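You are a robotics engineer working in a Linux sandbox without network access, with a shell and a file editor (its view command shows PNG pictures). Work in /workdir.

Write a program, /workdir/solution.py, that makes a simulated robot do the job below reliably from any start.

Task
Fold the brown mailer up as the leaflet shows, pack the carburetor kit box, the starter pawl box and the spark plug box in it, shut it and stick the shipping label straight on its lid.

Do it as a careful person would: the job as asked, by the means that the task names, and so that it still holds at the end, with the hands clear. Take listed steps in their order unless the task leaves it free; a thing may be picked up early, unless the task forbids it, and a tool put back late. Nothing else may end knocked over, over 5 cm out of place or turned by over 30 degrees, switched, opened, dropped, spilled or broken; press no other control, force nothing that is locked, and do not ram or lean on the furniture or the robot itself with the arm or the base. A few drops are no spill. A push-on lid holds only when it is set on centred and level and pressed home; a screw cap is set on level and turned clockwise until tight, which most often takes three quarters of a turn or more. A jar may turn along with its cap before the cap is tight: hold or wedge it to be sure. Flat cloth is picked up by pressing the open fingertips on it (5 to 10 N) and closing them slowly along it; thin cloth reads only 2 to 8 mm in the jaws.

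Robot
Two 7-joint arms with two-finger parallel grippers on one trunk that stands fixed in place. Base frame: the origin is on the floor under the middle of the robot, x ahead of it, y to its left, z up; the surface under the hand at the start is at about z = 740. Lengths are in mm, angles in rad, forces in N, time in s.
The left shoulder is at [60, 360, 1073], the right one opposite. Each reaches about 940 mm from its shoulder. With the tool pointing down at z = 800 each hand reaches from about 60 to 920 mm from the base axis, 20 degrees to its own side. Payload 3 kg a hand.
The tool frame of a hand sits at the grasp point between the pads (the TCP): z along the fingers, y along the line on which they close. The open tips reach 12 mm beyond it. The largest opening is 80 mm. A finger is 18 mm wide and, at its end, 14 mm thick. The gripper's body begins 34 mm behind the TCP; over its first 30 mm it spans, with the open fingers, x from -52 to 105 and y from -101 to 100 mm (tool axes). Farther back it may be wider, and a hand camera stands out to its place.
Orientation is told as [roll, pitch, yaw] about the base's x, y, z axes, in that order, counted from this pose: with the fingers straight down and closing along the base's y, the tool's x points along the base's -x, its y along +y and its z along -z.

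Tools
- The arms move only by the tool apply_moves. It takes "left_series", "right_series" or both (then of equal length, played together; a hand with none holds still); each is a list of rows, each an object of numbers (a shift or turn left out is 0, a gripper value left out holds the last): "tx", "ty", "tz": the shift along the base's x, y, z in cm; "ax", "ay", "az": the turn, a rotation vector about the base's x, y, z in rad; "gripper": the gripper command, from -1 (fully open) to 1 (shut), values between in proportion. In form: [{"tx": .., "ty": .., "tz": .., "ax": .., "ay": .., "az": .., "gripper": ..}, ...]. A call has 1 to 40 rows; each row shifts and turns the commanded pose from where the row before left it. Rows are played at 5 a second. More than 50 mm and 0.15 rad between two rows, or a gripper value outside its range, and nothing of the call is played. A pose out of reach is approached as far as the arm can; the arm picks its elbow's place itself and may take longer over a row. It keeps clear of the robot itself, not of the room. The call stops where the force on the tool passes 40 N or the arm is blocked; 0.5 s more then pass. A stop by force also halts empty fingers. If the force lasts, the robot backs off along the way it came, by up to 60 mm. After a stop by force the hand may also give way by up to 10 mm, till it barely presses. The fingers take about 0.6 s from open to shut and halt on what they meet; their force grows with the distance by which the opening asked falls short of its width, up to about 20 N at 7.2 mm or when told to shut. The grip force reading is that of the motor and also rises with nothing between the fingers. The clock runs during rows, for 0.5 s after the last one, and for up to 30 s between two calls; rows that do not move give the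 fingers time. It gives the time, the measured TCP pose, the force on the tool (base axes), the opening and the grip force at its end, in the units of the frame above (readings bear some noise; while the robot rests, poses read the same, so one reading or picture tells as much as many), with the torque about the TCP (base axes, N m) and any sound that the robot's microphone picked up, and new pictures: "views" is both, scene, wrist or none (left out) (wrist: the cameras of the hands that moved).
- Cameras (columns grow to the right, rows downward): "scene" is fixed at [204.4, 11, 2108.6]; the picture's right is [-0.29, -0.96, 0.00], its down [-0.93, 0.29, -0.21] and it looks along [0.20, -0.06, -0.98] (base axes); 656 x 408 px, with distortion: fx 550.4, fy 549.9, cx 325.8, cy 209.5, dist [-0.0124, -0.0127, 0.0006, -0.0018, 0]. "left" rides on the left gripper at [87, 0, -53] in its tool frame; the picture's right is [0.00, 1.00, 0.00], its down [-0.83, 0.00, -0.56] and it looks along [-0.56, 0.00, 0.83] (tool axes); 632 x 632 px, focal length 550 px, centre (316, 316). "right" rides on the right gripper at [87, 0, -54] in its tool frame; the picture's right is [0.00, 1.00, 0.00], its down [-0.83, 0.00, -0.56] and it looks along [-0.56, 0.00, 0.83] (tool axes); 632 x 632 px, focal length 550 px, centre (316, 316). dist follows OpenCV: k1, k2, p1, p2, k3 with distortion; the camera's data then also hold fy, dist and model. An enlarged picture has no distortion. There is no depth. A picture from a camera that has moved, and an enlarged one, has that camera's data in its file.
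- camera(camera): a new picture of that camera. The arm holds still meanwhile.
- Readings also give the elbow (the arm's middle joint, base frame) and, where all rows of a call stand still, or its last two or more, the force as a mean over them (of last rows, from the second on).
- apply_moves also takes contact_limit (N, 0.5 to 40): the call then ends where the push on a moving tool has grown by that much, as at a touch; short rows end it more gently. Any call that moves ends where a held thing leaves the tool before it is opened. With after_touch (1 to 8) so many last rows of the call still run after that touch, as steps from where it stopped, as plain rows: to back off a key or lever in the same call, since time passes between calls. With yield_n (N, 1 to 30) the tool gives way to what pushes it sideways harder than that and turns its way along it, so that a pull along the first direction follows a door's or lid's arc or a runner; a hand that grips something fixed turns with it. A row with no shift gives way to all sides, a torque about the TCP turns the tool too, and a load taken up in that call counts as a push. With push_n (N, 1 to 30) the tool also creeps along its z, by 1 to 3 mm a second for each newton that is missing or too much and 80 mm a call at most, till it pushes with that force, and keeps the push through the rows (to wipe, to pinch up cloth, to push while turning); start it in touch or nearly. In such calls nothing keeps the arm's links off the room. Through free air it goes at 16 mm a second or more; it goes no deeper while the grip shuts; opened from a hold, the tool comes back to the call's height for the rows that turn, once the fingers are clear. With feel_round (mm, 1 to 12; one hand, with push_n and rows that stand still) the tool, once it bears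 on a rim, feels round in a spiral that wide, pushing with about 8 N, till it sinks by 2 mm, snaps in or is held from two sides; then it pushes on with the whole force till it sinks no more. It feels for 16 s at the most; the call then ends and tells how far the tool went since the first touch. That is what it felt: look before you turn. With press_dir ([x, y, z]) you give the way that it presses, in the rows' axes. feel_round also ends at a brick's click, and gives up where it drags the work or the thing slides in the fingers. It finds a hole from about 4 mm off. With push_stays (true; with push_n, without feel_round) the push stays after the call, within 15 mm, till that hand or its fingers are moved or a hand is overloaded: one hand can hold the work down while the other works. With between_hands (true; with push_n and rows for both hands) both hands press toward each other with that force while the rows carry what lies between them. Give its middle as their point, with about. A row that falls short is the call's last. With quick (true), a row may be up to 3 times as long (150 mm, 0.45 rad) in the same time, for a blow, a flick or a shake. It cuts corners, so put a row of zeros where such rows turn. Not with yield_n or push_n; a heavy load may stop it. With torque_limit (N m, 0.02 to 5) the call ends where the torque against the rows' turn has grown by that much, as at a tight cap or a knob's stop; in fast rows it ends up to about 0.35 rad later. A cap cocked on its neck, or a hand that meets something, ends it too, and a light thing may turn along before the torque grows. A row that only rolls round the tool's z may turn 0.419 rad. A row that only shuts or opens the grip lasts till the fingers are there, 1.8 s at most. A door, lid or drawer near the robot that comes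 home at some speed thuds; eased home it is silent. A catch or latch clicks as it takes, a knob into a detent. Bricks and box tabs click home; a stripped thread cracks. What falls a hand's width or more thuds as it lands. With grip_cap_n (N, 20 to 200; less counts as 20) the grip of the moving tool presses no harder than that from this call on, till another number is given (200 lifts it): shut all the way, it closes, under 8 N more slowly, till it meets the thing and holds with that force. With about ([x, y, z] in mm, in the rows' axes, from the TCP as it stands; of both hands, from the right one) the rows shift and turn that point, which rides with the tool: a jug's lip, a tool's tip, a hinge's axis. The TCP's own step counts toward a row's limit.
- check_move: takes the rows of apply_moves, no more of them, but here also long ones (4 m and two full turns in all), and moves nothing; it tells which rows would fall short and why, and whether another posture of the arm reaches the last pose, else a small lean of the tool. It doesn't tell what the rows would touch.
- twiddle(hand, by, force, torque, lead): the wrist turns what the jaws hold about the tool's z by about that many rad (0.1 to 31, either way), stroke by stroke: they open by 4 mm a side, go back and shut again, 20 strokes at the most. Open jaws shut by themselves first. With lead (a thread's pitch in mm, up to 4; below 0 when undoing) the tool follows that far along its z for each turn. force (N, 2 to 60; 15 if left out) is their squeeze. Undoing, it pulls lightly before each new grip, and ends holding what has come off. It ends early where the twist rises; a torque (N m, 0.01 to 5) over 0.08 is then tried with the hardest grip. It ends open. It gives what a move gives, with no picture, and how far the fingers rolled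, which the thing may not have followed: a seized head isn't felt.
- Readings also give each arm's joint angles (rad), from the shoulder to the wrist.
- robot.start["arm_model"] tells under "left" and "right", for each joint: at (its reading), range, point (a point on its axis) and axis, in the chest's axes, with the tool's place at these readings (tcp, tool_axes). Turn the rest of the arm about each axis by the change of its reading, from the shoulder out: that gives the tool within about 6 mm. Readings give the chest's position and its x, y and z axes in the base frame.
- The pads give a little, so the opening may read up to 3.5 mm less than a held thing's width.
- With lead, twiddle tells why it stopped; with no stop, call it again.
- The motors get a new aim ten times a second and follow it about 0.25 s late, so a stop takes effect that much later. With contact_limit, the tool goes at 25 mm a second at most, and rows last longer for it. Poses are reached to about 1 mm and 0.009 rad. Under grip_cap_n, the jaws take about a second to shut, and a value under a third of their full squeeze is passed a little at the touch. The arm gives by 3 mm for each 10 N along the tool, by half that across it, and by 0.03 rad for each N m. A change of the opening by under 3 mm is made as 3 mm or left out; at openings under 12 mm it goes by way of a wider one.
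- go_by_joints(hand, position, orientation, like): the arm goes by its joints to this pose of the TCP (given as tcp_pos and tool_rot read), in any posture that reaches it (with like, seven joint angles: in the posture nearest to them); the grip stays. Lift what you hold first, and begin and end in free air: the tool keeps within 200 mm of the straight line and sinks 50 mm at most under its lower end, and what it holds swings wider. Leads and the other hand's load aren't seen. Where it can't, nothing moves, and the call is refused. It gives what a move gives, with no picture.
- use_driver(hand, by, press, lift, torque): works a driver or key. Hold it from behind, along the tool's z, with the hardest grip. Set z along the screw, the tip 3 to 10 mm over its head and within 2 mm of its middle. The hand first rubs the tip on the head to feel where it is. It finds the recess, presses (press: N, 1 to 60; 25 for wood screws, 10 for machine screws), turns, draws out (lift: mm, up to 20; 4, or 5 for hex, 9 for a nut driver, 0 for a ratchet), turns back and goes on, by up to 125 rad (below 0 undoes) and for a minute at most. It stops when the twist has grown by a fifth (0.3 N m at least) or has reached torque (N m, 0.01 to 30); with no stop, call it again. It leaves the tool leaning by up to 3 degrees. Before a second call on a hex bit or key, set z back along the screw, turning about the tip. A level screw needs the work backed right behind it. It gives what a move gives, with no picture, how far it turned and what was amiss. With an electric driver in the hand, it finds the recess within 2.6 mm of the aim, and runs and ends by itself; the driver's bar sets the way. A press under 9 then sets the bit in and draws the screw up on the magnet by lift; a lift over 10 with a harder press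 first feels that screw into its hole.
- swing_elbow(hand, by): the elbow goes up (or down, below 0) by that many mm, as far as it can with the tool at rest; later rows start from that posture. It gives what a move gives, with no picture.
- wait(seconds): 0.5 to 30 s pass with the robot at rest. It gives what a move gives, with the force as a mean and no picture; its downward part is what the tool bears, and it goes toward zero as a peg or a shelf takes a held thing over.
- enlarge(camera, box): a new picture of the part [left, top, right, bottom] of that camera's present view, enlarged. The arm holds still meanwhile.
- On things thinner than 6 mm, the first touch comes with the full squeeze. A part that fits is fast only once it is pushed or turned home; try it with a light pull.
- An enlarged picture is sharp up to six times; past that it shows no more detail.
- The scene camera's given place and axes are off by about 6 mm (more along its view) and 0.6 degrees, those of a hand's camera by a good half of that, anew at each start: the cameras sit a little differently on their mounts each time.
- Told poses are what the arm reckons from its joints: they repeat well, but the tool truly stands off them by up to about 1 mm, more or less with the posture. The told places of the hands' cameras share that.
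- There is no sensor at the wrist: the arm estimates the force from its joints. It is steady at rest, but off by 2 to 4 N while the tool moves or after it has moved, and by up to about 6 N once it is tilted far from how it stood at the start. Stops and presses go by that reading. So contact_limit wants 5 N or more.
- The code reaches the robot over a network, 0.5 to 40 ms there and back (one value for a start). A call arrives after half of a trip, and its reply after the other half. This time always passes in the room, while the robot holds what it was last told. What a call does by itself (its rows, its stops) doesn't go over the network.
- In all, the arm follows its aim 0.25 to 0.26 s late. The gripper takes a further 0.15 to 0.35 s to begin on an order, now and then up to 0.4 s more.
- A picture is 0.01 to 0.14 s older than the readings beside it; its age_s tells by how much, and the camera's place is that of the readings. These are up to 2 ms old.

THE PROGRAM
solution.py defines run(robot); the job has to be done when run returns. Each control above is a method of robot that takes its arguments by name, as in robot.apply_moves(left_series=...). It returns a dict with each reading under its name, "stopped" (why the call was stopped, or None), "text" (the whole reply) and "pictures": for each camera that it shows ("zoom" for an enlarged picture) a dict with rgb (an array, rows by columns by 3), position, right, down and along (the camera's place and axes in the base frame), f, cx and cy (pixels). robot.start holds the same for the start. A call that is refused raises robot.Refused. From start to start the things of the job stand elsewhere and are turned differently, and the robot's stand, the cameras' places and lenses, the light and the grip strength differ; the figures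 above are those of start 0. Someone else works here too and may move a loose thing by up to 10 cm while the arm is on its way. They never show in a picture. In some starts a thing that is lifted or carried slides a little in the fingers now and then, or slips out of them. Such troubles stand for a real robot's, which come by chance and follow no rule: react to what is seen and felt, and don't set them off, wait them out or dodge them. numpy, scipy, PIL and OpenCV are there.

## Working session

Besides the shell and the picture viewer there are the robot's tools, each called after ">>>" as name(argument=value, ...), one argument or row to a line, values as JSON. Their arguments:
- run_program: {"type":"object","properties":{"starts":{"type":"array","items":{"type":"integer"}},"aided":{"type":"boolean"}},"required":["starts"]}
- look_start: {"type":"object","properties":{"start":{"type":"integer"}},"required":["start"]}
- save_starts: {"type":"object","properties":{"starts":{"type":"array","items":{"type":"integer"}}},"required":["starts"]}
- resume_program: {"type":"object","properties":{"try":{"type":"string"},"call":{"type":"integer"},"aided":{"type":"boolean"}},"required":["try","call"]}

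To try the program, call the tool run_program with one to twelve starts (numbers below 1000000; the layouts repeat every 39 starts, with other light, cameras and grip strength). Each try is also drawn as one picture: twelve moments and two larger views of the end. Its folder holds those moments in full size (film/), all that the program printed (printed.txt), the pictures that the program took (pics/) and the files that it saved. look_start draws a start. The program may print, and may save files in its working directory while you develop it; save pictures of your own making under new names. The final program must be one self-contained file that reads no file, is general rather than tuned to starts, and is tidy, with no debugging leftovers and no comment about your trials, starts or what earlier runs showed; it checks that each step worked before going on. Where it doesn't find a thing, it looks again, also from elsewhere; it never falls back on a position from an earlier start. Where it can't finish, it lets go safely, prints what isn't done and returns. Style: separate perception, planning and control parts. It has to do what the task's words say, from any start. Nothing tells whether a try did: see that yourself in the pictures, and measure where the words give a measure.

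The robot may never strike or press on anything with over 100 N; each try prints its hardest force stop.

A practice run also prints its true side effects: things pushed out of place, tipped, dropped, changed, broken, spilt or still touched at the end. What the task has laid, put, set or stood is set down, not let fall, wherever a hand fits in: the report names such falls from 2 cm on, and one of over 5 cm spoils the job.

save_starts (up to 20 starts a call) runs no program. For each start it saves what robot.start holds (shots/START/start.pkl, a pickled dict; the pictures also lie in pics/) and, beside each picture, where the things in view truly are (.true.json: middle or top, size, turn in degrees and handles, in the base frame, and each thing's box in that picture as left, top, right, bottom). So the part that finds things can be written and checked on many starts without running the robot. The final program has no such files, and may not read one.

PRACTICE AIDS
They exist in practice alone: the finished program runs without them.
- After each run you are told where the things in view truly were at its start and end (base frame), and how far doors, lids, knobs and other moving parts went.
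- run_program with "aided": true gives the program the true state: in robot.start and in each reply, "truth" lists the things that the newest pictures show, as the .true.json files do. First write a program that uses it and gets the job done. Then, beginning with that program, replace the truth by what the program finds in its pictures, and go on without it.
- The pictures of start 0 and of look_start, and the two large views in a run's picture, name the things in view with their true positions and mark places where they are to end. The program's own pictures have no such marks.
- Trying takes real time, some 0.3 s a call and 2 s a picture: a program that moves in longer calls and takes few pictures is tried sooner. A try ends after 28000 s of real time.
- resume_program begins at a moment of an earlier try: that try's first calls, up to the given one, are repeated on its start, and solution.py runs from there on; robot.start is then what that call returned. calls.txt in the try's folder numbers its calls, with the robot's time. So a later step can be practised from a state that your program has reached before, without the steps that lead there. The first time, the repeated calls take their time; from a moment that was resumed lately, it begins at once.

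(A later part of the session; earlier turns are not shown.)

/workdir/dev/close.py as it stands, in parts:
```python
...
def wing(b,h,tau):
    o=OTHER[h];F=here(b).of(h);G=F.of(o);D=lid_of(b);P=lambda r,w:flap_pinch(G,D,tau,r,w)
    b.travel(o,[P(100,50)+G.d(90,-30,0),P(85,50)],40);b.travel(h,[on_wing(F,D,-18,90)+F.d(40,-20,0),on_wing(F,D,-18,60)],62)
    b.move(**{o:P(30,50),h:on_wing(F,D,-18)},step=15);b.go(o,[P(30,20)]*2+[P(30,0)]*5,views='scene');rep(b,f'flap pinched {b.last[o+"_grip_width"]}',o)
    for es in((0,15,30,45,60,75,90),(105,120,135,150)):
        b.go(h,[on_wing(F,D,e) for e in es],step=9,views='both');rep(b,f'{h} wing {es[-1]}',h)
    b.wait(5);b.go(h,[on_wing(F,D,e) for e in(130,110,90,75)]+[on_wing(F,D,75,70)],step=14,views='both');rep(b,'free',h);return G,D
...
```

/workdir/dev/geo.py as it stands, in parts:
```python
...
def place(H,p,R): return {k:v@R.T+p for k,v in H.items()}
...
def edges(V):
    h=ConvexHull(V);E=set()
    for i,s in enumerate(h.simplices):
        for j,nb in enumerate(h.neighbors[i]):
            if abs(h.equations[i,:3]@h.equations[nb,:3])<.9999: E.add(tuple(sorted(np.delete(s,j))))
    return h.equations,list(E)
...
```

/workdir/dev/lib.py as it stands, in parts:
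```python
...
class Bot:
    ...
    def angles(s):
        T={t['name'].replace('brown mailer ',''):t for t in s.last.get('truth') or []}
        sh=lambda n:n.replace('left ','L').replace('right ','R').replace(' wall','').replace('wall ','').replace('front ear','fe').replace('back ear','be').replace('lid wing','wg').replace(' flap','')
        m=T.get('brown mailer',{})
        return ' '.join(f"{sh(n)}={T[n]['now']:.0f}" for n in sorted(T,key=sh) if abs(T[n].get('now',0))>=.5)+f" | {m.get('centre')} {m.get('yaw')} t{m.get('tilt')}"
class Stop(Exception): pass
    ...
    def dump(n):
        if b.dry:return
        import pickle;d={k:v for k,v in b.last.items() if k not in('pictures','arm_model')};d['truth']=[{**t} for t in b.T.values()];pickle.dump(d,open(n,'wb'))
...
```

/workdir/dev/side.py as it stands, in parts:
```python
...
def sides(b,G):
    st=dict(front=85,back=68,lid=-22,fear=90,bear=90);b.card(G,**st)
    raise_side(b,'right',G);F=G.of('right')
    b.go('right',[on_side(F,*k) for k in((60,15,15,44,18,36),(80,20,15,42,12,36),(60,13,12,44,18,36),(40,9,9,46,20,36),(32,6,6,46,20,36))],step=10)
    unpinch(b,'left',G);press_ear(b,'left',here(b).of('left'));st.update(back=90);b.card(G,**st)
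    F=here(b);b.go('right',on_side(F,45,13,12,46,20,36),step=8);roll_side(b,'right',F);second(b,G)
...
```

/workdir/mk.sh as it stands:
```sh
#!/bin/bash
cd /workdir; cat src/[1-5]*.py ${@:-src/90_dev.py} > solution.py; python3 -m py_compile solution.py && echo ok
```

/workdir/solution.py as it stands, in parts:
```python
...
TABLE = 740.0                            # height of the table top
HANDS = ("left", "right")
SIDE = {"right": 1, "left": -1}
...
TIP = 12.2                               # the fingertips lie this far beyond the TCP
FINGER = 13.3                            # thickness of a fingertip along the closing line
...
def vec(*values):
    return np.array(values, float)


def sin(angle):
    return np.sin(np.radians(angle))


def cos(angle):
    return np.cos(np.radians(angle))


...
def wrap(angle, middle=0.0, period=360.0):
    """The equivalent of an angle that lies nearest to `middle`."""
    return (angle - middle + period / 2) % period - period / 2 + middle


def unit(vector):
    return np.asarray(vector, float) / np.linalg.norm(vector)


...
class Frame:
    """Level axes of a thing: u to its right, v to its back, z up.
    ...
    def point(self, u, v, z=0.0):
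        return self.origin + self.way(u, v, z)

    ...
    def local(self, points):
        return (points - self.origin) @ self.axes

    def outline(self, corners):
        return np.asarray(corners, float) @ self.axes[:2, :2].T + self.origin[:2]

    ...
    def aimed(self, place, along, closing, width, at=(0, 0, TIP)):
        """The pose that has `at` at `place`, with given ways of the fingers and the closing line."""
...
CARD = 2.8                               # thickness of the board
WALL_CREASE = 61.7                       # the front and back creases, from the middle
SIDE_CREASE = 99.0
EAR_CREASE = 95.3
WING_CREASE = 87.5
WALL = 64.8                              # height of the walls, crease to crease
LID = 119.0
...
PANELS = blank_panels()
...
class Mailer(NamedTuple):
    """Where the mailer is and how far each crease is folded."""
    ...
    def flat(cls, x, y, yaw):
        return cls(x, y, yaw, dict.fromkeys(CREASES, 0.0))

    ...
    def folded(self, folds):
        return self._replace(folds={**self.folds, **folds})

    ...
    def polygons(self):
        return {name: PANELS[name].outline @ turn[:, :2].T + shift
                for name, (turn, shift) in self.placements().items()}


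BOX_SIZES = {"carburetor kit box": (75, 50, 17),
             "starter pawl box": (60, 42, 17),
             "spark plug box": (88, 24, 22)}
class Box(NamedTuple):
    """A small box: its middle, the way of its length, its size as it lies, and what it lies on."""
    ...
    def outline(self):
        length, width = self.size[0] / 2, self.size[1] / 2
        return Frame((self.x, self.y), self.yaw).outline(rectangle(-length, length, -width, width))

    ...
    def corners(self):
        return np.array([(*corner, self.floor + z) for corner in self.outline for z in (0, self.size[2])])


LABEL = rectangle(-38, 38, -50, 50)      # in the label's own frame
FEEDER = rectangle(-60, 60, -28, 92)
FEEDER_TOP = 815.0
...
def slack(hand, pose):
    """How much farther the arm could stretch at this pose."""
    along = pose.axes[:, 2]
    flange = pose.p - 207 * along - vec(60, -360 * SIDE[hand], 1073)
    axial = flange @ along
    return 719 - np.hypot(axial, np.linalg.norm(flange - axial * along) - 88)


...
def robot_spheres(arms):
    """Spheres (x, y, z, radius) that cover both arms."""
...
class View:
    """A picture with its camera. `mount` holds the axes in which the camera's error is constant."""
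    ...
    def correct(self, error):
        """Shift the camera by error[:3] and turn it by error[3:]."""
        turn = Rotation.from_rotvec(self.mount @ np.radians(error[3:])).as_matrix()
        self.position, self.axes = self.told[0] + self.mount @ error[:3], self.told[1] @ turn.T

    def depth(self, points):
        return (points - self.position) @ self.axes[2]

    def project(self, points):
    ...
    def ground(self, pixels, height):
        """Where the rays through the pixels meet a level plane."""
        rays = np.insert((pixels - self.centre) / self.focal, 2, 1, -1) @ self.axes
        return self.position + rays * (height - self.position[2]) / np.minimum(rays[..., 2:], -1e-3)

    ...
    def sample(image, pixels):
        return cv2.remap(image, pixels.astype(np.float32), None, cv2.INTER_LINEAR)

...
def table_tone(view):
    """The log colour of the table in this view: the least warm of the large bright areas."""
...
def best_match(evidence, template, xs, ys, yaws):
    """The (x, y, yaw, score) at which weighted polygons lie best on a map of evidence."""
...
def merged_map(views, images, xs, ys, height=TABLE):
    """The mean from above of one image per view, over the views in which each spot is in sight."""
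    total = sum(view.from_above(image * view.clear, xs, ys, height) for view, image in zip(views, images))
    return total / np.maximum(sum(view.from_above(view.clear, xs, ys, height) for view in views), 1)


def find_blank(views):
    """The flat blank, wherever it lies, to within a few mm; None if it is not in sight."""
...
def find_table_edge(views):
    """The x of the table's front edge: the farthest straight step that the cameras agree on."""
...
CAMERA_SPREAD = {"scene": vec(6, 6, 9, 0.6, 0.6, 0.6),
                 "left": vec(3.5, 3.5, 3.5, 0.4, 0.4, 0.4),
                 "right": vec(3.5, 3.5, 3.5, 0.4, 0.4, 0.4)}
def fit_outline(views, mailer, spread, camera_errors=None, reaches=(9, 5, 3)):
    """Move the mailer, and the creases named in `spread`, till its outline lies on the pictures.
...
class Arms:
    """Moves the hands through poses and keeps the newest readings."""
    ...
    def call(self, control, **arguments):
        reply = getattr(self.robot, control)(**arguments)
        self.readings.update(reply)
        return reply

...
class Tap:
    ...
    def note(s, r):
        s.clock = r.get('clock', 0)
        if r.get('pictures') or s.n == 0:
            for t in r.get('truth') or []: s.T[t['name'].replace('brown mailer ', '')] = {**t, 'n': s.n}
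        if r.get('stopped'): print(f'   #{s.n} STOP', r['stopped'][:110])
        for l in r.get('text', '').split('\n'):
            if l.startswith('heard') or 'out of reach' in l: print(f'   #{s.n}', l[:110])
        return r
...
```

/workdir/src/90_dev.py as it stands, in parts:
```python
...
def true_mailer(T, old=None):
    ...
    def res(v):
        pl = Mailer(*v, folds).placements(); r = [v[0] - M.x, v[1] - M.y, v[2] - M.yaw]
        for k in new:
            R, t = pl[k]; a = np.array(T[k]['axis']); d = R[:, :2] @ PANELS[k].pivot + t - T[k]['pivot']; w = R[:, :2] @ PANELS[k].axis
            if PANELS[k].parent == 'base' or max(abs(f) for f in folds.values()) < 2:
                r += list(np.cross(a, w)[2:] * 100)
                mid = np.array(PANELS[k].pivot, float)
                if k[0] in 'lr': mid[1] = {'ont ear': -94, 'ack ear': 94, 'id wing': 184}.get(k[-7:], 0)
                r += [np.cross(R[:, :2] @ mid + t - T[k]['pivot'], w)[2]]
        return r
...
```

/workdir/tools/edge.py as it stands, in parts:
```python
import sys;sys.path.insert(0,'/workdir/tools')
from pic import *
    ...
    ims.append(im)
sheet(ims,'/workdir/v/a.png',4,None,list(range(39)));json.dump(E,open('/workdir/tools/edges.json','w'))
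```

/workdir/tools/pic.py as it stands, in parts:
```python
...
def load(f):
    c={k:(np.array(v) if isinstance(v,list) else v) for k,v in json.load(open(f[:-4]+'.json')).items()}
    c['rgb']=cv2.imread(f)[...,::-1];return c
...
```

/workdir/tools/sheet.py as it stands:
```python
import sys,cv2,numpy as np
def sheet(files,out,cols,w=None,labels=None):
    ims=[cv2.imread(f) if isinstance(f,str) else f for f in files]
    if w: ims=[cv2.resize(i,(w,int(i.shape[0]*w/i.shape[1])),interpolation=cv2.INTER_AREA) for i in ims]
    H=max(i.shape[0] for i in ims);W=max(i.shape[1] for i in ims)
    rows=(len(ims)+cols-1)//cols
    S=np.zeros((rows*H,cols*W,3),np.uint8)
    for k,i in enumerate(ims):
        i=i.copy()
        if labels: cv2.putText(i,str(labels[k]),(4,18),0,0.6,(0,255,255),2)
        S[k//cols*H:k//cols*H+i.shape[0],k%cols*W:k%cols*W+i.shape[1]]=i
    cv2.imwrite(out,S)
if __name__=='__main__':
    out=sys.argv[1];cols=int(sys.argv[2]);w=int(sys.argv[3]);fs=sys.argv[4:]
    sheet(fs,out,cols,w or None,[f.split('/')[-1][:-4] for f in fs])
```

```bash
cd /workdir; sed -i "s/if k\[0\] in 'lr': mid/if k.startswith(('left','right')): mid/" src/90_dev.py; cat > src/25_things.py <<'E'


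def box_pixels(view, name):
    """Where the picture has the colour of the named box."""
    red, green, blue = np.moveaxis(view.tone, -1, 0)
    match = {"carburetor kit box": (red - green < -0.2) & (green - blue < -0.28) & (blue > -1.5),
             "starter pawl box": (red - green > 0.62) & (green - blue < 0.45) & (red > -1.5),
             "spark plug box": (green - blue > 0.8) & (red - green < 0.42) & (red > -1.2)}[name]
    return cv2.morphologyEx(match.astype(np.uint8), cv2.MORPH_CLOSE, np.ones((3, 3)))


def fit_box(view, contour, name, floor):
    """The box whose outline best fits a contour, on whichever face it lies, and the misfit in mm."""
    compass = np.array([(cos(angle), sin(angle)) for angle in range(0, 360, 12)]).T
    extents = (contour @ compass).max(0) + 0.5
    (x, y), sides, yaw = cv2.minAreaRect(view.ground(contour, floor + 12)[:, :2].astype(np.float32))
    scale = view.focal[0] / view.depth(vec(x, y, floor))
    length, width, height = BOX_SIZES[name]
    fits = []
    for size, unlikely in (((length, width, height), 0), ((length, height, width), 0.7),
                           ((width, height, length), 0.7)):
        fit = least_squares(
            lambda place: ((view.project(Box(*place, size, floor).corners) @ compass).max(0) - extents) / scale,
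            (x, y, yaw + 90 * (sides[1] > sides[0])), loss="soft_l1", max_nfev=12)
        fits.append((Box(*fit.x, size, floor), abs(fit.fun).mean() + unlikely))
    return min(fits, key=lambda fit: fit[1])


def find_box(views, name, edge, floor=TABLE, tolerance=2.5):
    """The named box from the view that shows it best; None if no view shows it well."""
    sightings = []
    for view in views:
        for contour in cv2.findContours(box_pixels(view, name), cv2.RETR_EXTERNAL, cv2.CHAIN_APPROX_SIMPLE)[0]:
            contour = cv2.convexHull(contour)[:, 0].astype(float)
            on_table = view.ground(contour, floor + 12)[:, :2].astype(np.float32)
            x, y = on_table.mean(0)
            if 700 < cv2.contourArea(on_table) < 9000 and edge < x < edge + 620 and abs(y) < 600:
                box, misfit = fit_box(view, contour, name, floor)
                if misfit < tolerance:
                    sightings.append((misfit + view.depth(box.corners[0]) / 1000, box))
    return min(sightings, key=lambda sighting: sighting[0])[1] if sightings else None


def label_rim(inset):
    """A template that is 1 just inside the label's edge and -1 just outside."""
    return [(LABEL + np.sign(LABEL) * grow, weight) for grow, weight in ((inset, -1), (0, 1), (-inset, 0))]


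def refine_label(views, images, guess, reach, turn):
    """The label near a guess, in images where it is lighter than what is around it; or None."""
    frame, score = guess, 0
    for cell, span, yaws in ((2.0, reach, np.arange(-turn, turn + 1, 3)), (0.7, 4, np.arange(-2.5, 2.6, 0.5))):
        xs, ys = (np.arange(middle - span - 72, middle + span + 72, cell) for middle in frame.origin[:2])
        evidence = merged_map(views, images, xs, ys, guess.origin[2])
        x, y, yaw, score = best_match(evidence, label_rim(2 * cell + 1.5), xs, ys, frame.yaw + yaws)
        frame = Frame((x, y), yaw, height=guess.origin[2])
    return frame if score > 0.2 else None


def lightness(view):
    return np.clip(view.tone[..., 1] / 0.4, -1.5, 1.5)


def find_label(views):
    """The label on its dark feeder; its frame's v points from the free end to the feeder."""
    xs, ys = np.arange(280, 1000, 4.0), np.arange(-680, 100, 4.0)
    images = [lightness(view) for view in views]
    evidence = merged_map(views, images, xs, ys, FEEDER_TOP)
    x, y, yaw, score = best_match(evidence, [(FEEDER, -1), (LABEL, 1)], xs, ys, range(-180, 180, 8))
    if score < 0.55:
        return None
    return refine_label(views, images, Frame((x, y), yaw, height=FEEDER_TOP), 15, 15)
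E
./mk.sh; cat > /tmp/t4.py <<'E'
import sys,pickle,json,time;sys.path.insert(0,'/workdir')
from solution import *
np.set_printoptions(precision=1)
for n in(4,7,15,22,28,33,35):
    shots,T=pickle.load(open(f'runs/064_start{n}/survey.pkl','rb'));V=[View(*s) for s in shots]
    for v in V:v.tone-=table_tone(View(*shots[{'scene':3,'left':4,'right':5}[v.camera]])).astype(np.float32)
    m=find_blank(V[3:6]);U=V[4:8]+[V[9],V[10],V[12]];E={c:np.zeros(6) for c in CAMERA_SPREAD}
    f,q=fit_outline(U,m,{},E,(25,12,6,3,3));tm=true_mailer(T)
    for v in V:v.correct(E[v.camera])
    e=find_table_edge(V[3:]);out=[]
    t0=time.time()
    for k in BOX_SIZES:
        for W in(V[3:],[V[3]]):
            b=find_box(W,k,e);t=T[k];out.append(b and (vec(b.x-t['centre'][0],b.y-t['centre'][1],wrap(b.yaw-t['yaw'],0,180)),b.size==BOX_SIZES[k])[0 if b.size==BOX_SIZES[k] else 1])
    t1=time.time();t=T['shipping label']
    for W in(V[3:],[V[3]],[V[11]]):
        L=find_label(W);out.append(L and vec(*L.origin[:2],L.yaw)-(*t['centre'][:2],t['yaw']))
    print(n,vec(*f[:3])-tm[:3],'B',*out[:6],'L',*out[6:],round(t1-t0,2),round(time.time()-t1,2))
E
python3 /tmp/t4.py
```

```text
ok
4 [-0.2 -0.2 -0.1] B [ 1.5 -1.4 -0.4] None None None [ 0.5 -0.8  0.3] None L [-1. -0. -1.] [-0.4  0.6 -1. ] [ 0.3 -0.1  0.5] 0.35 0.27
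7 [-0.1 -0.1 -0.4] B [ 0.8 -1.3 -0.6] None None None [ 0.1 -2.2 -0.3] None L [-1.7 -0.1 -1. ] [-0.4  0.6 -0.5] [-0.4  0.6 -0.5] 0.33 0.29
15 [ 0.  -0.4 -0.1] B [ 1.1 -0.3 -0.1] [-0.8  0.1  0.2] [ 1.1 -0.2 -0.6] None [ 0.6  0.9 -1.2] None L [-0.1  0.6  0. ] [0.6 0.6 0. ] [0.6 0.6 0. ] 0.37 0.28
22 [-0.3  0.7 -0.2] B [-0.2 -1.3  0.2] [-0.1 -1.   0.5] [-0.7 -1.   0.6] [-0.1 -0.5 -1.2] [ 0.8 -1.  -1.5] None L [ 1.3  0.3 -1. ] None [ 0.6  0.3 -1. ] 0.33 0.24
28 [ 1.2 -0.4 -0. ] B [ 2.  -0.  -0.1] [ 2.   0.1 -1. ] [ 1.1 -1.5 -0.6] [ 1.4 -0.9  0.7] [1.9 0.1 0.1] None L [-0.1 -0.  -0.5] [ 0.6  0.6 -1. ] [ 0.6  0.6 -1. ] 0.34 0.27
33 [ 0.  -0.1  0.2] B [-0.3 -1.3  0.2] [-0.3 -1.3  0.2] [-0.4  0.   2.5] [-0.4  0.   2.5] [ 1.1 -0.2 -1.1] None L [ 0.  -0.1 -0.5] [ 0.   0.6 -0.5] [ 0.   0.6 -0.5] 0.33 0.28
35 [-0.8  0.5  0.3] B [-0.4  0.6 -1.7] None None None None None L [0.3 1.6 0. ] [1.  1.6 0. ] [0.3 1.6 0. ] 0.35 0.27
```

```bash
cd /workdir; python3 - <<'E'
s=open('src/25_things.py').read()
s=s.replace('''(red - green > 0.62) & (green - blue < 0.45) & (red > -1.5)''','''(red - green > 0.4) & (red - 2 * green + blue > 0.3) & (red > -1.5)''')
s=s.replace('''(green - blue > 0.8) & (red - green < 0.42) & (red > -1.2)''','''(green - blue > 0.55) & (2 * green - red - blue > 0.42) & (red > -1.2)''')
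s=s.replace("if misfit < tolerance:","if misfit < tolerance + view.depth(box.corners[0]) / view.focal[0]:").replace("tolerance=2.5","tolerance=1.5")
open('src/25_things.py','w').write(s)
E
./mk.sh; python3 /tmp/t4.py | cut -d'L' -f1; cat > /tmp/t5.py <<'E'
import sys,pickle,json,time;sys.path.insert(0,'/workdir')
from solution import *
class R:pass
bad=[];err=[]
for n in range(39):
    r=R();r.start=pickle.load(open(f'shots/{n}/start.pkl','rb'));a=Arms(r);sp=robot_spheres(a)
    for c in('scene','left'):
        v=View(c,r.start['pictures'][c],np.eye(3),sp);v.tone-=table_tone(v).astype(np.float32)
        T={t['name']:t for t in json.load(open(f'shots/{n}/pics/000_{c}.true.json'))['things']}
        for k in BOX_SIZES:
            b=find_box([v],k,240)
            if k not in T:
                if b:bad.append((n,c,k[:4],'false',b[:2]))
                continue
            t=T[k];q=v.project(Box(*t['centre'][:2],t['yaw'],BOX_SIZES[k]).corners);vis=v.sample(v.clear,q[None]).min()>.9
            if b is None:
                if vis:bad.append((n,c,k[:4],'miss'))
            else:
                e=vec(b.x-t['centre'][0],b.y-t['centre'][1],wrap(b.yaw-t['yaw'],0,180));err.append(e)
                if abs(e[:2]).max()>(25 if c=='scene' else 9) or abs(e[2])>6 or b.size!=BOX_SIZES[k]:bad.append((n,c,k[:4],bool(vis),e,b.size))
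print(len(err));print(*bad,sep='\n')
E
python3 /tmp/t5.py
```

```text
ok
4 [-0.2 -0.2 -0.1] B [ 1.5 -1.4 -0.4] [ 1.9 -1.2 -0.7] [ 1.3 -1.9 -3.7] [ 1.3 -1.9 -3.7] [ 0.4 -0.7  0.1] [ 1.9  0.  -0.1] 
7 [-0.1 -0.1 -0.4] B [ 0.8 -1.3 -0.6] [ 0.7 -1.8 -1.3] [ 0.7 -1.5 -1.7] [ 0.6 -1.5 -1.6] [ 0.  -2.1 -0.3] [ 1.2 -0.6 -0.2] 
15 [ 0.  -0.4 -0.1] B [ 1.1 -0.3 -0.1] [-0.8  0.1  0.2] [ 1.1 -0.4 -0.2] [-0.1 -1.   0.4] [ 0.6  1.  -1.3] [ 0.1  0.  -0.8] 
22 [-0.3  0.7 -0.2] B [-0.2 -1.3  0.2] [-0.1 -1.   0.5] [-0.7 -1.  -0.3] [-0.2 -0.5 -1. ] [ 0.7 -0.8 -1.2] [ 0.3 -0.8 -0.4] 
28 [ 1.2 -0.4 -0. ] B [ 2.  -0.  -0.1] [ 2.   0.1 -1. ] [ 1.1 -1.4 -0.3] [ 1.6 -0.5 -0.8] [ 2.   0.3 -0. ] [2.3 0.4 0.2] 
33 [ 0.  -0.1  0.2] B [-0.3 -1.3  0.2] [-0.3 -1.3  0.2] [-0.8  0.   0.6] [-0.3 -0.   0.6] [ 0.9 -0.2 -1. ] [ 0.5 -0.7  0.5] 
35 [-0.8  0.5  0.3] B [-0.4  0.6 -1.7] [-1.1  1.1  0.1] [-1.2  1.2 -1.9] [-1.2  0.9 -2.1] [-1.2  2.5  0.4] [-1.   2.2  0.3] 
176
(2, 'scene', 'star', True, array([-3.6, 25.9,  0.4]), (60, 42, 17))
(6, 'scene', 'star', 'miss')
(14, 'scene', 'carb', False, array([-2.1, 10.4, 22.2]), (75, 17, 50))
(17, 'scene', 'carb', False, array([-13.6, -27.9,  20.8]), (50, 17, 75))
(22, 'scene', 'carb', False, array([  2.1, -12.7,  16.4]), (50, 17, 75))
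(23, 'left', 'star', 'miss')
(25, 'scene', 'star', 'miss')
(25, 'left', 'star', 'miss')
(26, 'scene', 'carb', False, array([ -4.2, -16.8,  -1.6]), (50, 17, 75))
(27, 'scene', 'carb', 'miss')
(27, 'scene', 'star', False, array([ 0.2, 11.6, -5.3]), (60, 17, 42))
(28, 'scene', 'star', False, array([ -5.4, -13.6, -18. ]), (60, 17, 42))
(29, 'scene', 'carb', False, array([-17.2,  -5.7,  11.6]), (50, 17, 75))
(36, 'scene', 'star', False, array([ 19.6,   5.5, -88.6]), (42, 17, 60))
```

```bash
cd /workdir; python3 - <<'E'
s=open('src/25_things.py').read()
s=s.replace('''                if misfit < tolerance + view.depth(box.corners[0]) / view.focal[0]:
                    sightings.append((misfit + view.depth(box.corners[0]) / 1000, box))
''','''                pixel = view.depth(box.corners[0]) / view.focal[0]
                hidden = view.sample(view.clear, view.project(box.corners)[None]).min() < 0.9
                if misfit < tolerance + pixel and not (hidden and box.size != BOX_SIZES[name]):
                    sightings.append((misfit + pixel / 2 + 2 * hidden, box))
''')
open('src/25_things.py','w').write(s)
E
cat > src/28_eyes.py <<'E'


class Eyes:
    """Takes pictures, and knows each camera's colour cast and mounting error."""

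    def __init__(self, arms):
        self.arms = arms
        self.errors = {camera: np.zeros(6) for camera in CAMERA_SPREAD}
        self.tones = {}
        self.overview = None

    def _view(self, camera, picture):
        mount = np.eye(3) if camera == "scene" else self.arms.pose(camera).axes
        view = View(camera, picture, mount, robot_spheres(self.arms))
        if camera not in self.tones:
            self.tones[camera] = table_tone(view).astype(np.float32)
        view.tone -= self.tones[camera]
        view.correct(self.errors[camera])
        return view

    def take(self, camera):
        view = self._view(camera, self.arms.call("camera", camera=camera)["pictures"][camera])
        if camera == "scene":
            self.overview = view
        return view

    def close_up(self, points, margin=50):
        """The part of the scene camera's view around some points, enlarged."""
        pixels = self.overview.project(np.concatenate([points + margin * way for way in (X, -X, Y, -Y)]))
        size = np.array(self.overview.clear.shape[::-1])
        low = np.clip(pixels.min(0), 0, size - 40)
        box = [int(edge) for edge in (*low, *np.clip(pixels.max(0), low + 40, size))]
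        return self._view("scene", self.arms.call("enlarge", camera="scene", box=box)["pictures"]["zoom"])

    def around(self, mailer):
        return [self.close_up(np.concatenate(list(mailer.polygons().values()))),
                self.take("left"), self.take("right")]

    def calibrate(self, views, blank):
        """Fit the cameras' errors to views of the flat blank; returns the blank, or None."""
        errors = dict(self.errors)
        blank, found = fit_outline(views, blank, {}, errors, (25, 12, 6, 3, 3))
        if found < 0.7:
            return None
        self.errors = errors
        return blank
E
cat > src/30_planning.py <<'E'


# ======================================================================================
# Planning
# ======================================================================================

TABLE_FRAME = Frame((0, 0), -90)         # the mailer is worked on with its front toward the robot
FREE_DEPTH = 465                         # the leaflet stands behind this much of the table
MIDDLE = vec(0, 60)                      # the flat blank's centre of weight
FOOTPRINT_CELL = 4.0


def rest_pose(hand):
    return TABLE_FRAME.of(hand).pose(390, 510, 230, 90, width=80)


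def viewing_pose(hand, target, turn, height=260):
    """A pose within easy reach from which the hand's camera sees the table round a point."""
    ahead = 0.67 * (height + 66) - 100
    pose = Frame(target, -90).of(hand).pose(20 + ahead * sin(turn), -ahead * cos(turn), height, turn, width=80)
    outward = np.clip(-SIDE[hand] * pose.p[1], -40, 440)
    return pose._replace(p=vec(np.clip(pose.p[0], 420 + max(outward - 200, 0) / 3, 700),
                               -SIDE[hand] * outward, pose.p[2]))


def leanest(hand, pose_at, lean):
    """The pose for the greatest lean, up to the given one, that the arm can reach."""
    while lean > 0 and slack(hand, pose_at(lean)) < 14:
        lean = max(0, lean - 1)
    return pose_at(lean)


# ---- sliding the flat blank


def footprint_map():
    """The distance from the flat blank's outline, negative inside, on a grid round its middle."""
    mask = np.zeros((200, 200), np.uint8)
    for panel in PANELS.values():
        cv2.fillConvexPoly(mask, np.round((panel.outline - MIDDLE) / FOOTPRINT_CELL + 100).astype(np.int32), 1)
    outside, inside = (cv2.distanceTransform(image, cv2.DIST_L2, 5) for image in (1 - mask, mask))
    return (outside - inside).T * FOOTPRINT_CELL


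FOOTPRINT = footprint_map()
BLANK_HULL = cv2.convexHull(np.concatenate([panel.outline for panel in PANELS.values()])
                            .astype(np.float32))[:, 0] - MIDDLE


def place_of(mailer):
    """A place of the blank is the x and y of its middle, and its yaw."""
    return vec(*mailer.frame.point(*MIDDLE)[:2], mailer.yaw)


def carried(places, points):
    """Points given from the blank's middle, in the base frame for each place."""
    c, s = cos(places[..., 2:]), sin(places[..., 2:])
    u, v = points.T
    return places[..., :1] + c * u - s * v, places[..., 1:2] + s * u + c * v


def footprint_distance(u, v):
    return FOOTPRINT[tuple(np.clip(axis / FOOTPRINT_CELL + 100.5, 0, 199).astype(int) for axis in (u, v))]


def clearance(places, outline):
    """The gap between the flat blank at each place and a small outline on the table."""
    points = np.concatenate([np.linspace(start, end, 4, endpoint=False)
                             for start, end in zip(outline, np.roll(outline, -1, 0))])
    c, s = cos(places[..., 2:]), sin(places[..., 2:])
    x, y = points[:, 0] - places[..., :1], points[:, 1] - places[..., 1:2]
    return footprint_distance(c * x + s * y, c * y - s * x).min(-1)


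def polygon_distance(x, y, outline):
    """A lower bound of the distance of points from a convex outline; negative inside."""
    gaps = []
    for start, end in zip(outline, np.roll(outline, -1, 0)):
        normal = unit((end - start)[::-1] * (1, -1))
        normal *= np.sign(normal @ (start - outline.mean(0)))
        gaps.append((x - start[0]) * normal[0] + (y - start[1]) * normal[1])
    return np.max(gaps, 0)


class WorkPlaces(NamedTuple):
    """The x of the mailer for folding the front wall, the back wall and the rest, and its y."""

    front: float
    back: float
    rest: float
    y: float

    @property
    def swept(self):
        return np.array([place_of(Mailer.flat(x, self.y, -90)) for x in np.linspace(min(self[:3]), max(self[:3]), 6)])


def plan_work_places(edge, feeder, present_y):
    """The front wall has to overhang the table, and the right hand needs room beside the feeder."""
    back = np.clip(430, edge + 70, edge + 100)
    xs = (edge + 100, back, max(back, 400))
    room = np.mgrid[0:326:25, -110:151:20].reshape(2, -1).T - MIDDLE
    for y in np.arange(np.clip(present_y, -50, 0), 260, 10):
        places = WorkPlaces(*xs, y)
        if min(clearance(places.swept, feeder).min(),
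               polygon_distance(*carried(places.swept, room), feeder).min()) > 15:
            break
    return places


def boxes_in_the_way(paths, work, boxes):
    """For each box and each path, whether the blank would run into it, there or later on."""
    return np.array([np.minimum(clearance(paths, box.outline).min(-1), clearance(work.swept, box.outline).min() - 12)
                     < 14 for box in boxes])


def plan_slide(start, work, edge, feeder, boxes):
    """Places that take the blank to the table's edge, round the feeder and round most boxes."""
    goal = place_of(Mailer.flat(work.front, work.y, -90))
    shortest = wrap(goal[2] - start[2])
    turns = [shortest] + [shortest - 360 * np.sign(shortest)] * int(abs(shortest) > 110)
    shares = [(0, 1), (0, 0), (1, 1), (0, 0.5), (0.5, 1), (0.5, 0.5)]
    stations = [(start[:2] + goal[:2]) / 2, start[:2],
                *itertools.product(np.arange(edge + 60, edge + 320, 25), np.arange(-240, 280, 25))]
    corners = np.array([[start, (*station, start[2] + turn * early), (*station, start[2] + turn * late),
                         (*goal[:2], start[2] + turn)]
                        for turn in turns for early, late in shares for station in stations])

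    def sampled(corners, counts):
        return np.concatenate([np.linspace(corners[..., leg, :], corners[..., leg + 1, :], count + 1, axis=-2)[..., 1:, :]
                               for leg, count in enumerate(counts)], -2)

    paths = sampled(corners, (8, 4 + int(max(map(abs, turns)) / 14), 8))
    reach, present = carried(paths, BLANK_HULL)[0], carried(start, BLANK_HULL)[0]
    trespass = np.max([min(16, clearance(start, feeder) - 2) - clearance(paths, feeder),
                       reach.max(-1) - max(edge + FREE_DEPTH, present.max() + 3),
                       min(180, present.min() - 3) - reach.min(-1),
                       min(edge + 50, start[0] - 3) - paths[..., 0]], 0).max(-1)
    legs = np.linalg.norm(np.diff(corners, axis=1) * (1, 1, 2.5), axis=2)
    best = np.argmin(legs.sum(1) + 100 * np.maximum(trespass, 0) + 300 * boxes_in_the_way(paths, work, boxes).sum(0))
    return np.r_[[start], sampled(corners[best], np.ceil(legs[best] / 12).astype(int))]


def plan_stroke(path, edge, feeder):
    """Two points of the blank to press on, and for how many places of the path they serve."""
    best = (-1, -np.inf, None)
    for u, v, angle in itertools.product(range(-60, 61, 30), range(-60, 61, 30), range(0, 360, 15)):
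        points = vec(u, v) + np.outer((-120, 120), (cos(angle), sin(angle)))
        skew = wrap(path[:, 2] + angle + 90)
        if abs(skew[0]) > 46 or footprint_distance(*points.T).max() > -16:
            continue
        x, y = carried(path, points)
        hand = np.array([(0, -100), (0, -50), (0, 0), (0, 50), (0, 100), (55, 0), (105, 0)])
        right = carried(np.c_[x[:, 1], y[:, 1], skew - 90], hand)
        fits = ((abs(skew) < 46) & (x.min(1) > max(edge + 18, 300)) & (x.max(1) < min(edge + 400, 790))
                & (y[:, 0] > -130) & (y[:, 1] < 130) & (polygon_distance(*right, feeder).min(1) > 34))
        count = int(np.argmin(np.r_[fits, False]))
        merit = -np.hypot(u, v) - abs(skew[:max(count, 1)]).max()
        if (count, merit) > best[:2]:
            best = (count, merit, (points, angle))
    return best[0], best[2]


def pressing_poses(place, grasp, height):
    """Both hands on their points of the blank."""
    points, angle = grasp
    yaw = wrap(place[2] + angle, -90)
    return {hand: Frame((x, y), yaw).of(hand).pose(0, 0, height, 90)
            for hand, x, y in zip(HANDS, *carried(place, points))}


# ---- the small boxes


def plan_parking(box, others, swept, edge):
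    """The nearest free spot for a box, out of the blank's way; None if there is none."""
    spots = [box._replace(x=x, y=y) for x in np.arange(edge + 70, min(edge + 390, 790), 20)
             for y in np.arange(160, 521, 20) if np.hypot(x - 60, y - 360) > 390]
    for spot in sorted(spots, key=lambda spot: np.hypot(spot.x - box.x, spot.y - box.y)):
        if (all(np.hypot(spot.x - other.x, spot.y - other.y) > 115 for other in others)
                and clearance(swept, spot.outline).min() > 45):
            return spot
    return None


def box_grasp(hand, box, above, opening):
    """The fingers round the top of a box, `above` higher and `opening` wider than it."""
    frame = Frame((box.x, box.y), wrap(box.yaw, 80 * SIDE[hand], 180) - 90, height=box.floor)
    inward = frame.local(vec(60, -360 * SIDE[hand], box.floor))[:2]
    height, width = box.size[2] - 10, box.size[1] + opening
    pose = leanest(hand, lambda upright: frame.pose(0, 0, height, 0, unit(inward) * (20 - upright), width), 20)
    return pose + above * Z


# where the boxes go: across the mailer, lean of the hand, height of the fingertips
PACKING = {"carburetor kit box": (-40, 12, 16.5),
           "starter pawl box": (44, -12, 15.5),
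           "spark plug box": (4, 0, 25.5)}


def packing_pose(frame, name, above, width):
    u, lean, height = PACKING[name]
    return frame.pose(u, 4, height + above, 0, (lean, 0), width)


# ---- the front and back walls; `end` is -1 for the front one and 1 for the back one


def behind(frame, end, distance, height, lean, up=0, width=14):
    """Fingers side by side outside a wall, their leading edge (`up` from the tips) at a place."""
    return frame.pose(32, end * distance, height, 180, (0, end * lean), width, (-9 * end, 0, TIP - up))


def under_front_wall(frame, angle):
    """The free edge of the front wall rides on the sides of the fingers."""
    return behind(frame, -1, WALL_CREASE + 64.1 * cos(angle), 64.1 * sin(angle), 33,
                  np.interp(angle, (0, 52), (17, 9)))


def on_wall(frame, end, angle):
    """The fingertips push on the outside of a wall."""
    lean = np.interp(angle, (55, 120), (35, 44)) if end < 0 else np.interp(angle, (125, 145), (40, 38))
    off = CARD / 2 + max(0, 18 * sin(lean + angle - 180))
    return behind(frame, end, WALL_CREASE + 56 * cos(angle) + off * sin(angle),
                  CARD / 2 + 56 * sin(angle) - off * cos(angle), lean)


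def wall_pinch(frame, width, roll=0, height=36):
    """The fingers round the front wall; `roll` tips the mailer about its side crease under this hand."""
    return frame.pose(SIDE_CREASE - 33 * cos(roll) + height * sin(roll), -WALL_CREASE - height * sin(5),
                      33 * sin(roll) + height * cos(roll), 90, (17 + roll, -5), width)


def scoop(frame, u, height):
    """The outer pad of the open left hand, slanted like a shovel, beside the tuck flap."""
    return frame.pose(u, 280, height, 180, (38, 0), 80, (0, 40, TIP))


def scoop_swing(frame, angle):
    """The pad carries the tuck flap round the back crease, and gets behind it on the way."""
    radius = np.interp(angle, (10, 55, 75, 105), (211, 213, 204, 199))
    u = np.interp(angle, (55, 80), (82, 62))
    sideways = np.interp(angle, (11, 25, 60, 90), (38, 48, 48, 25))
    return leanest("left", lambda away: frame.pose(
        u, WALL_CREASE + radius * cos(angle), CARD / 2 + radius * sin(angle), 180, (sideways, away), 80,
        (-9, 40, TIP - np.interp(angle, (11, 25, 60, 90), (28, 25, 25, 12)))), np.interp(angle, (25, 60), (0, 32)))


def way_behind_lid(frame, folds):
    """Down behind the half-raised lid to the foot of the back wall."""
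    wall, lid = folds["back wall"], folds["back wall"] + folds["lid"]
    hinge = vec(WALL_CREASE + WALL * cos(wall), WALL * sin(wall))
    up, out = vec(cos(lid), sin(lid)), vec(sin(lid), -cos(lid))
    foot = (30 - hinge[1] + 55 * up[0]) / up[1]
    return [leanest("left", lambda lean: behind(frame, 1, *hinge + along * up + gap * out, lean), 35)
            for along, gap in ((152, 62), (97, 60), (foot, 55))]


# ---- the ears


def on_ear(frame, end, wall, angle, gap=0):
    """A finger on the outside of an ear, for the angles of its wall and of the ear itself."""
    up, inward = vec(0, end * sin(wall), cos(wall)), vec(0, -end * cos(wall), sin(wall))
    up, inward = vec(0, end * cos(wall), sin(wall)), vec(0, -end * sin(wall), cos(wall))
    along, outside = cos(angle) * X + sin(angle) * inward, sin(angle) * X - cos(angle) * inward
    touch = (vec(EAR_CREASE, end * WALL_CREASE, CARD / 2) + (34 - 38 * cos(wall) * sin(angle)) * up
             + np.interp(angle, (90, 130), (41, 47)) * along + (CARD / 2 + gap) * outside)
    if end < 0:
        turn = np.interp(angle, (60, 150), (0, -18))
        half = FINGER * abs(sin(angle - turn)) + 9 * abs(cos(angle - turn))
        return frame.pose(*(touch + half * outside)[:2], 35, turn)
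    lean, swing = np.interp(angle, (0, 30, 60, 100, 150), (30, 19, 11, 9, 14)), np.clip(angle, 0, 90)
    return frame.pose(*(touch - (touch[2] - 35) * np.radians(lean) * along)[:2], 35, 90 - swing,
                      lean * vec(cos(swing), -sin(swing)), 80, (np.interp(angle, (85, 100), (0, -9)), -40, TIP))


def strip_holder(frame, height):
    return frame.pose(185, 0, height, 90, (18, 0), 80)


def on_ear_top(frame, wall, above=0):
    """A fingertip on the top edge of a folded back ear, for the angle of the back wall."""
    return frame.pose(96.5, WALL_CREASE + 60.3 * cos(wall) - 33 * sin(wall) - 2,
                      CARD / 2 + 60.3 * sin(wall) + 33 * cos(wall) + above, 0, (0, -8), 80, (0, 46.6, TIP))


# ---- the side walls


def under_strip(frame, u, height):
    return frame.pose(u, 0, height, 0, (20, 0), 36, (0, 18 + FINGER, TIP - 16))


def on_side(frame, outer, top, inner, radius, lean, width=None, sink=0):
    """The inner finger on the inner wall, `radius` from its crease, for the strip's three angles.

    Without a width, the other finger backs the outer wall.
    """
    def way(angle):
        return vec(cos(angle), sin(angle))

    slope = outer + top + inner
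    crease = vec(SIDE_CREASE, CARD / 2) + 65 * way(outer) + 6.5 * way(outer + top)
    if slope < 90 - lean:
        touch, face, up = crease + 61.8 * way(slope), FINGER, 61.8 - radius
    else:
        touch, face, up = crease + radius * way(slope) + CARD / 2 * way(slope - 90), FINGER * (slope < 180 - lean), 0
    if width is None:
        width = (101.9 + touch[1] * cos(outer) - touch[0]) / cos(lean)
    return frame.pose(touch[0], 0, touch[1] - sink, 0, (lean, 0), width, (0, width / 2 + face, TIP - up))


def round_side(frame, height, width):
    """The fingers round a doubled side wall."""
    return frame.pose(100.9 - max(width, 9.3) / 2, 0, height, width=width)


# ---- the lid


class Lid:
    """The lid's hinge, its way up from there, its inward normal and its flap's crease."""

    def __init__(self, wall, slope):
        self.wall, self.slope = wall, slope
        self.hinge = vec(0, WALL_CREASE + WALL * cos(wall), CARD / 2 + WALL * sin(wall))
        self.up, self.inward = vec(0, cos(slope), sin(slope)), vec(0, -sin(slope), cos(slope))
        self.crease = self.hinge + LID * self.up

    @classmethod
    def of(cls, mailer):
        return cls(mailer.folds["back wall"], mailer.folds["back wall"] + mailer.folds["lid"])

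    def at(self, slope):
        return Lid(self.wall, slope)


def flap_pinch(frame, lid, flap, radius, width):
    """The fingers round the tuck flap, `radius` from its crease."""
    way = vec(0, cos(lid.slope + flap), sin(lid.slope + flap))
    return frame.aimed(lid.crease + radius * way + 50 * X, -way * cos(15) - X * sin(15),
                       (0, -way[2], way[1]), width)


def on_wing(frame, lid, angle, back=0):
    """A finger on the outside of a lid wing."""
    def ways(angle):
        return cos(angle) * X + sin(angle) * lid.inward, sin(angle) * X - cos(angle) * lid.inward

    (along, outside), (hand_along, hand_outside) = ways(angle), ways(np.clip(angle, 0, 90))
    lean = np.interp(angle, (0, 90, 150), (18, 28, 52))
    fingers = -cos(lean) * lid.up - sin(lean) * hand_along
    touch = (lid.hinge + WING_CREASE * X + 72 * lid.up + np.interp(angle, (90, 130), (41, 46)) * along
             + CARD / 2 * outside)
    return frame.aimed(touch - back * fingers, fingers, -hand_outside, 30,
                       (np.interp(angle, (85, 100), (0, -9)), -15, TIP))


def rim_holder(frame, height):
    return frame.pose(95.5, -5, height, 90, (22, 0), 60, (-9, 0, TIP))


def peg(frame, lid, flap, loose=0, back=0):
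    """One fingertip on the tuck flap and one on the lid, which keeps the flap folded."""
    rake = np.interp(lid.slope, (55, 90, 120, 160), (0, 18, 33, 38))
    spread = 180 - flap - rake
    way = vec(0, cos(lid.slope + flap), sin(lid.slope + flap))
    fingers = vec(0, cos(lid.slope + 180 - rake), sin(lid.slope + 180 - rake))
    width = 34 * sin(spread) + max(0, 34 * cos(spread)) * np.tan(np.radians(rake)) + 3.4 + loose
    back += max(0, -FINGER * np.tan(np.radians(90 - spread)))
    touch = lid.crease + 34 * way + CARD / 2 * vec(0, way[2], -way[1]) + 15 * X
    return frame.aimed(touch - back * fingers, fingers, (0, fingers[2], -fingers[1]), width, (0, width / 2, TIP))


# ---- the label


def nip(frame, v, height, width, lean):
    """The right hand leaning toward the label's free end, with the tip of its lower pad at a place."""
    return frame.pose(0, v, height, 90, (0, -lean), width, (0, width / 2, TIP))
E
python3 - <<'E'
import numpy as np
# check old on_ear conventions
sin=lambda a:np.sin(np.radians(a));cos=lambda a:np.cos(np.radians(a))
wall=85;sgn=-1
s,c=cos(wall),sin(wall);print('old up',np.round([0,sgn*s,c],2),'inw',np.round([0,-sgn*c,s],2))
print('new up',np.round([0,sgn*cos(wall),sin(wall)],2),np.round([0,-sgn*sin(wall),cos(wall)],2))
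E
sed -i '/up, inward = vec(0, end \* sin(wall), cos(wall)), vec(0, -end \* cos(wall), sin(wall))/d' src/30_planning.py; ./mk.sh
cat > /tmp/t6.py <<'E'
import sys,pickle,json,time;sys.path.insert(0,'/workdir');sys.path.insert(0,'/workdir/tools')
from solution import *
from sheet import sheet
E=json.load(open('tools/edges.json'));E.update({'4':401,'7':403,'15':403,'22':352,'33':305,'35':450,'28':249});json.dump(E,open('tools/edges.json','w'))
ims=[]
for n in range(39):
    T={}
    for c in('scene','left','right'):T.update({t['name']:t for t in json.load(open(f'shots/{n}/pics/000_{c}.true.json'))['things']})
    e=E[str(n)];t=T['brown mailer'];m=Mailer.flat(*t['centre'][:2],t['yaw']);t=T['shipping label'];fd=Frame(t['centre'],t['yaw']).outline(FEEDER)
    B=[Box(*T[k]['centre'][:2],T[k]['yaw'],BOX_SIZES[k]) for k in BOX_SIZES if k in T]
    t0=time.time();W=plan_work_places(e,fd,m.y);p=plan_slide(place_of(m),W,e,fd,B);dt=time.time()-t0
    hit=boxes_in_the_way(p,W,B);N=list(B);gap=min(polygon_distance(*a.outline.T,b.outline).min() for a in B for b in B if a!=b)
    for i in np.flatnonzero(hit):N[i]=plan_parking(B[i],[b for j,b in enumerate(N) if j!=i and b],np.r_[p,W.swept],e)
    i=0;st=[];G=[]
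    while i<len(p)-1:
        k,g=plan_stroke(p[i:],e,fd);st.append(k)
        if k<2:break
        G.append(carried(p[i:i+k],g[0]));i+=k-1
    print(f'{n}:y{W.y:.0f} b{hit.sum()}{"!" if None in N else ""} s{st} c{clearance(p,fd).min():.0f} g{gap:.0f} x{max(b.x for b in B)-e:.0f}',end=' | ')
    im=np.full((190,236,3),255,np.uint8);f=lambda P:np.round(np.c_[(590-P[:,1])/5,(1050-P[:,0])/5]).astype(np.int32)
    cv2.line(im,(0,int((1050-e)/5)),(240,int((1050-e)/5)),(0,0,0))
    for q,col in[(q,(220,220,220)) for q in p]+[(p[0],(100,170,220)),(p[-1],(120,200,120))]:
        for pan in PANELS.values():(cv2.fillPoly(im,[f(np.array(carried(q,pan.outline-MIDDLE)).T)],col) if col[0]>200 else cv2.polylines(im,[f(np.array(carried(q,pan.outline-MIDDLE)).T)],True,col))
    cv2.fillPoly(im,[f(fd)],(0,0,0))
    for a,b in zip(B,N):
        cv2.fillPoly(im,[f(a.outline)],(0,0,255) if a!=b else(255,0,0))
        if b and a!=b:cv2.polylines(im,[f(b.outline)],True,(0,0,255))
    for x,y in G:
        for j in(0,1):cv2.polylines(im,[f(np.c_[x[:,j],y[:,j]])],False,(200,0,200))
    cv2.putText(im,str(n),(2,14),0,.5,(0,0,0));ims.append(im)
print(dt);sheet(ims,'v/a.png',8)
E
python3 /tmp/t6.py
```

```text
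old up [ 0.   -0.09  1.  ] inw [0.   1.   0.09]
new up [ 0.   -0.09  1.  ] [0.   1.   0.09]
ok
0:y70 b2 s[14] c59 g44 x419 | 1:y-22 b0 s[20, 18] c54 g31 x258 | 2:y-13 b1 s[13] c32 g76 x406 | 3:y-50 b0 s[8] c70 g77 x332 | 4:y91 b1 s[10] c20 g26 x394 | 5:y-50 b1 s[21, 5] c30 g38 x393 | 6:y-20 b1 s[20] c64 g45 x296 | 7:y60 b1 s[8] c111 g68 x405 | 8:y10 b2 s[10] c14 g30 x254 | 9:y-50 b1 s[12] c130 g32 x360 | 10:y53 b1 s[15] c8 g68 x458 | 11:y36 b1 s[15] c66 g38 x405 | 12:y-23 b1 s[16] c128 g30 x293 | 13:y33 b0 s[7] c62 g45 x364 | 14:y0 b1 s[13] c40 g47 x290 | 15:y-38 b1 s[9] c84 g57 x384 | 16:y0 b1 s[13] c99 g79 x380 | 17:y50 b2 s[7] c78 g52 x361 | 18:y0 b1 s[15] c37 g40 x409 | 19:y20 b1 s[23] c70 g21 x357 | 20:y110 b1 s[6] c85 g35 x442 | 21:y-50 b1 s[7] c132 g65 x346 | 22:y-20 b0 s[20, 11] c38 g28 x338 | 23:y0 b0 s[17] c113 g68 x464 | 24:y51 b0 s[9] c52 g45 x392 | 25:y-50 b1 s[19, 14] c35 g53 x488 | 26:y-15 b2 s[18, 8] c83 g91 x362 | 27:y0 b0 s[12] c24 g63 x344 | 28:y-50 b1 s[9] c20 g72 x386 | 29:y-1 b0 s[9] c137 g28 x400 | 30:y30 b0 s[8] c138 g29 x432 | 31:y0 b2 s[7] c74 g86 x378 | 32:y-10 b0 s[13] c12 g32 x453 | 33:y0 b0 s[5] c80 g74 x373 | 34:y-50 b0 s[20] c42 g32 x342 | 35:y-1 b0 s[4] c95 g19 x379 | 36:y40 b2 s[21] c11 g44 x315 | 37:y0 b0 s[9] c125 g58 x436 | 38:y-50 b2 s[8] c68 g38 x358 | 0.10603713989257812
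```

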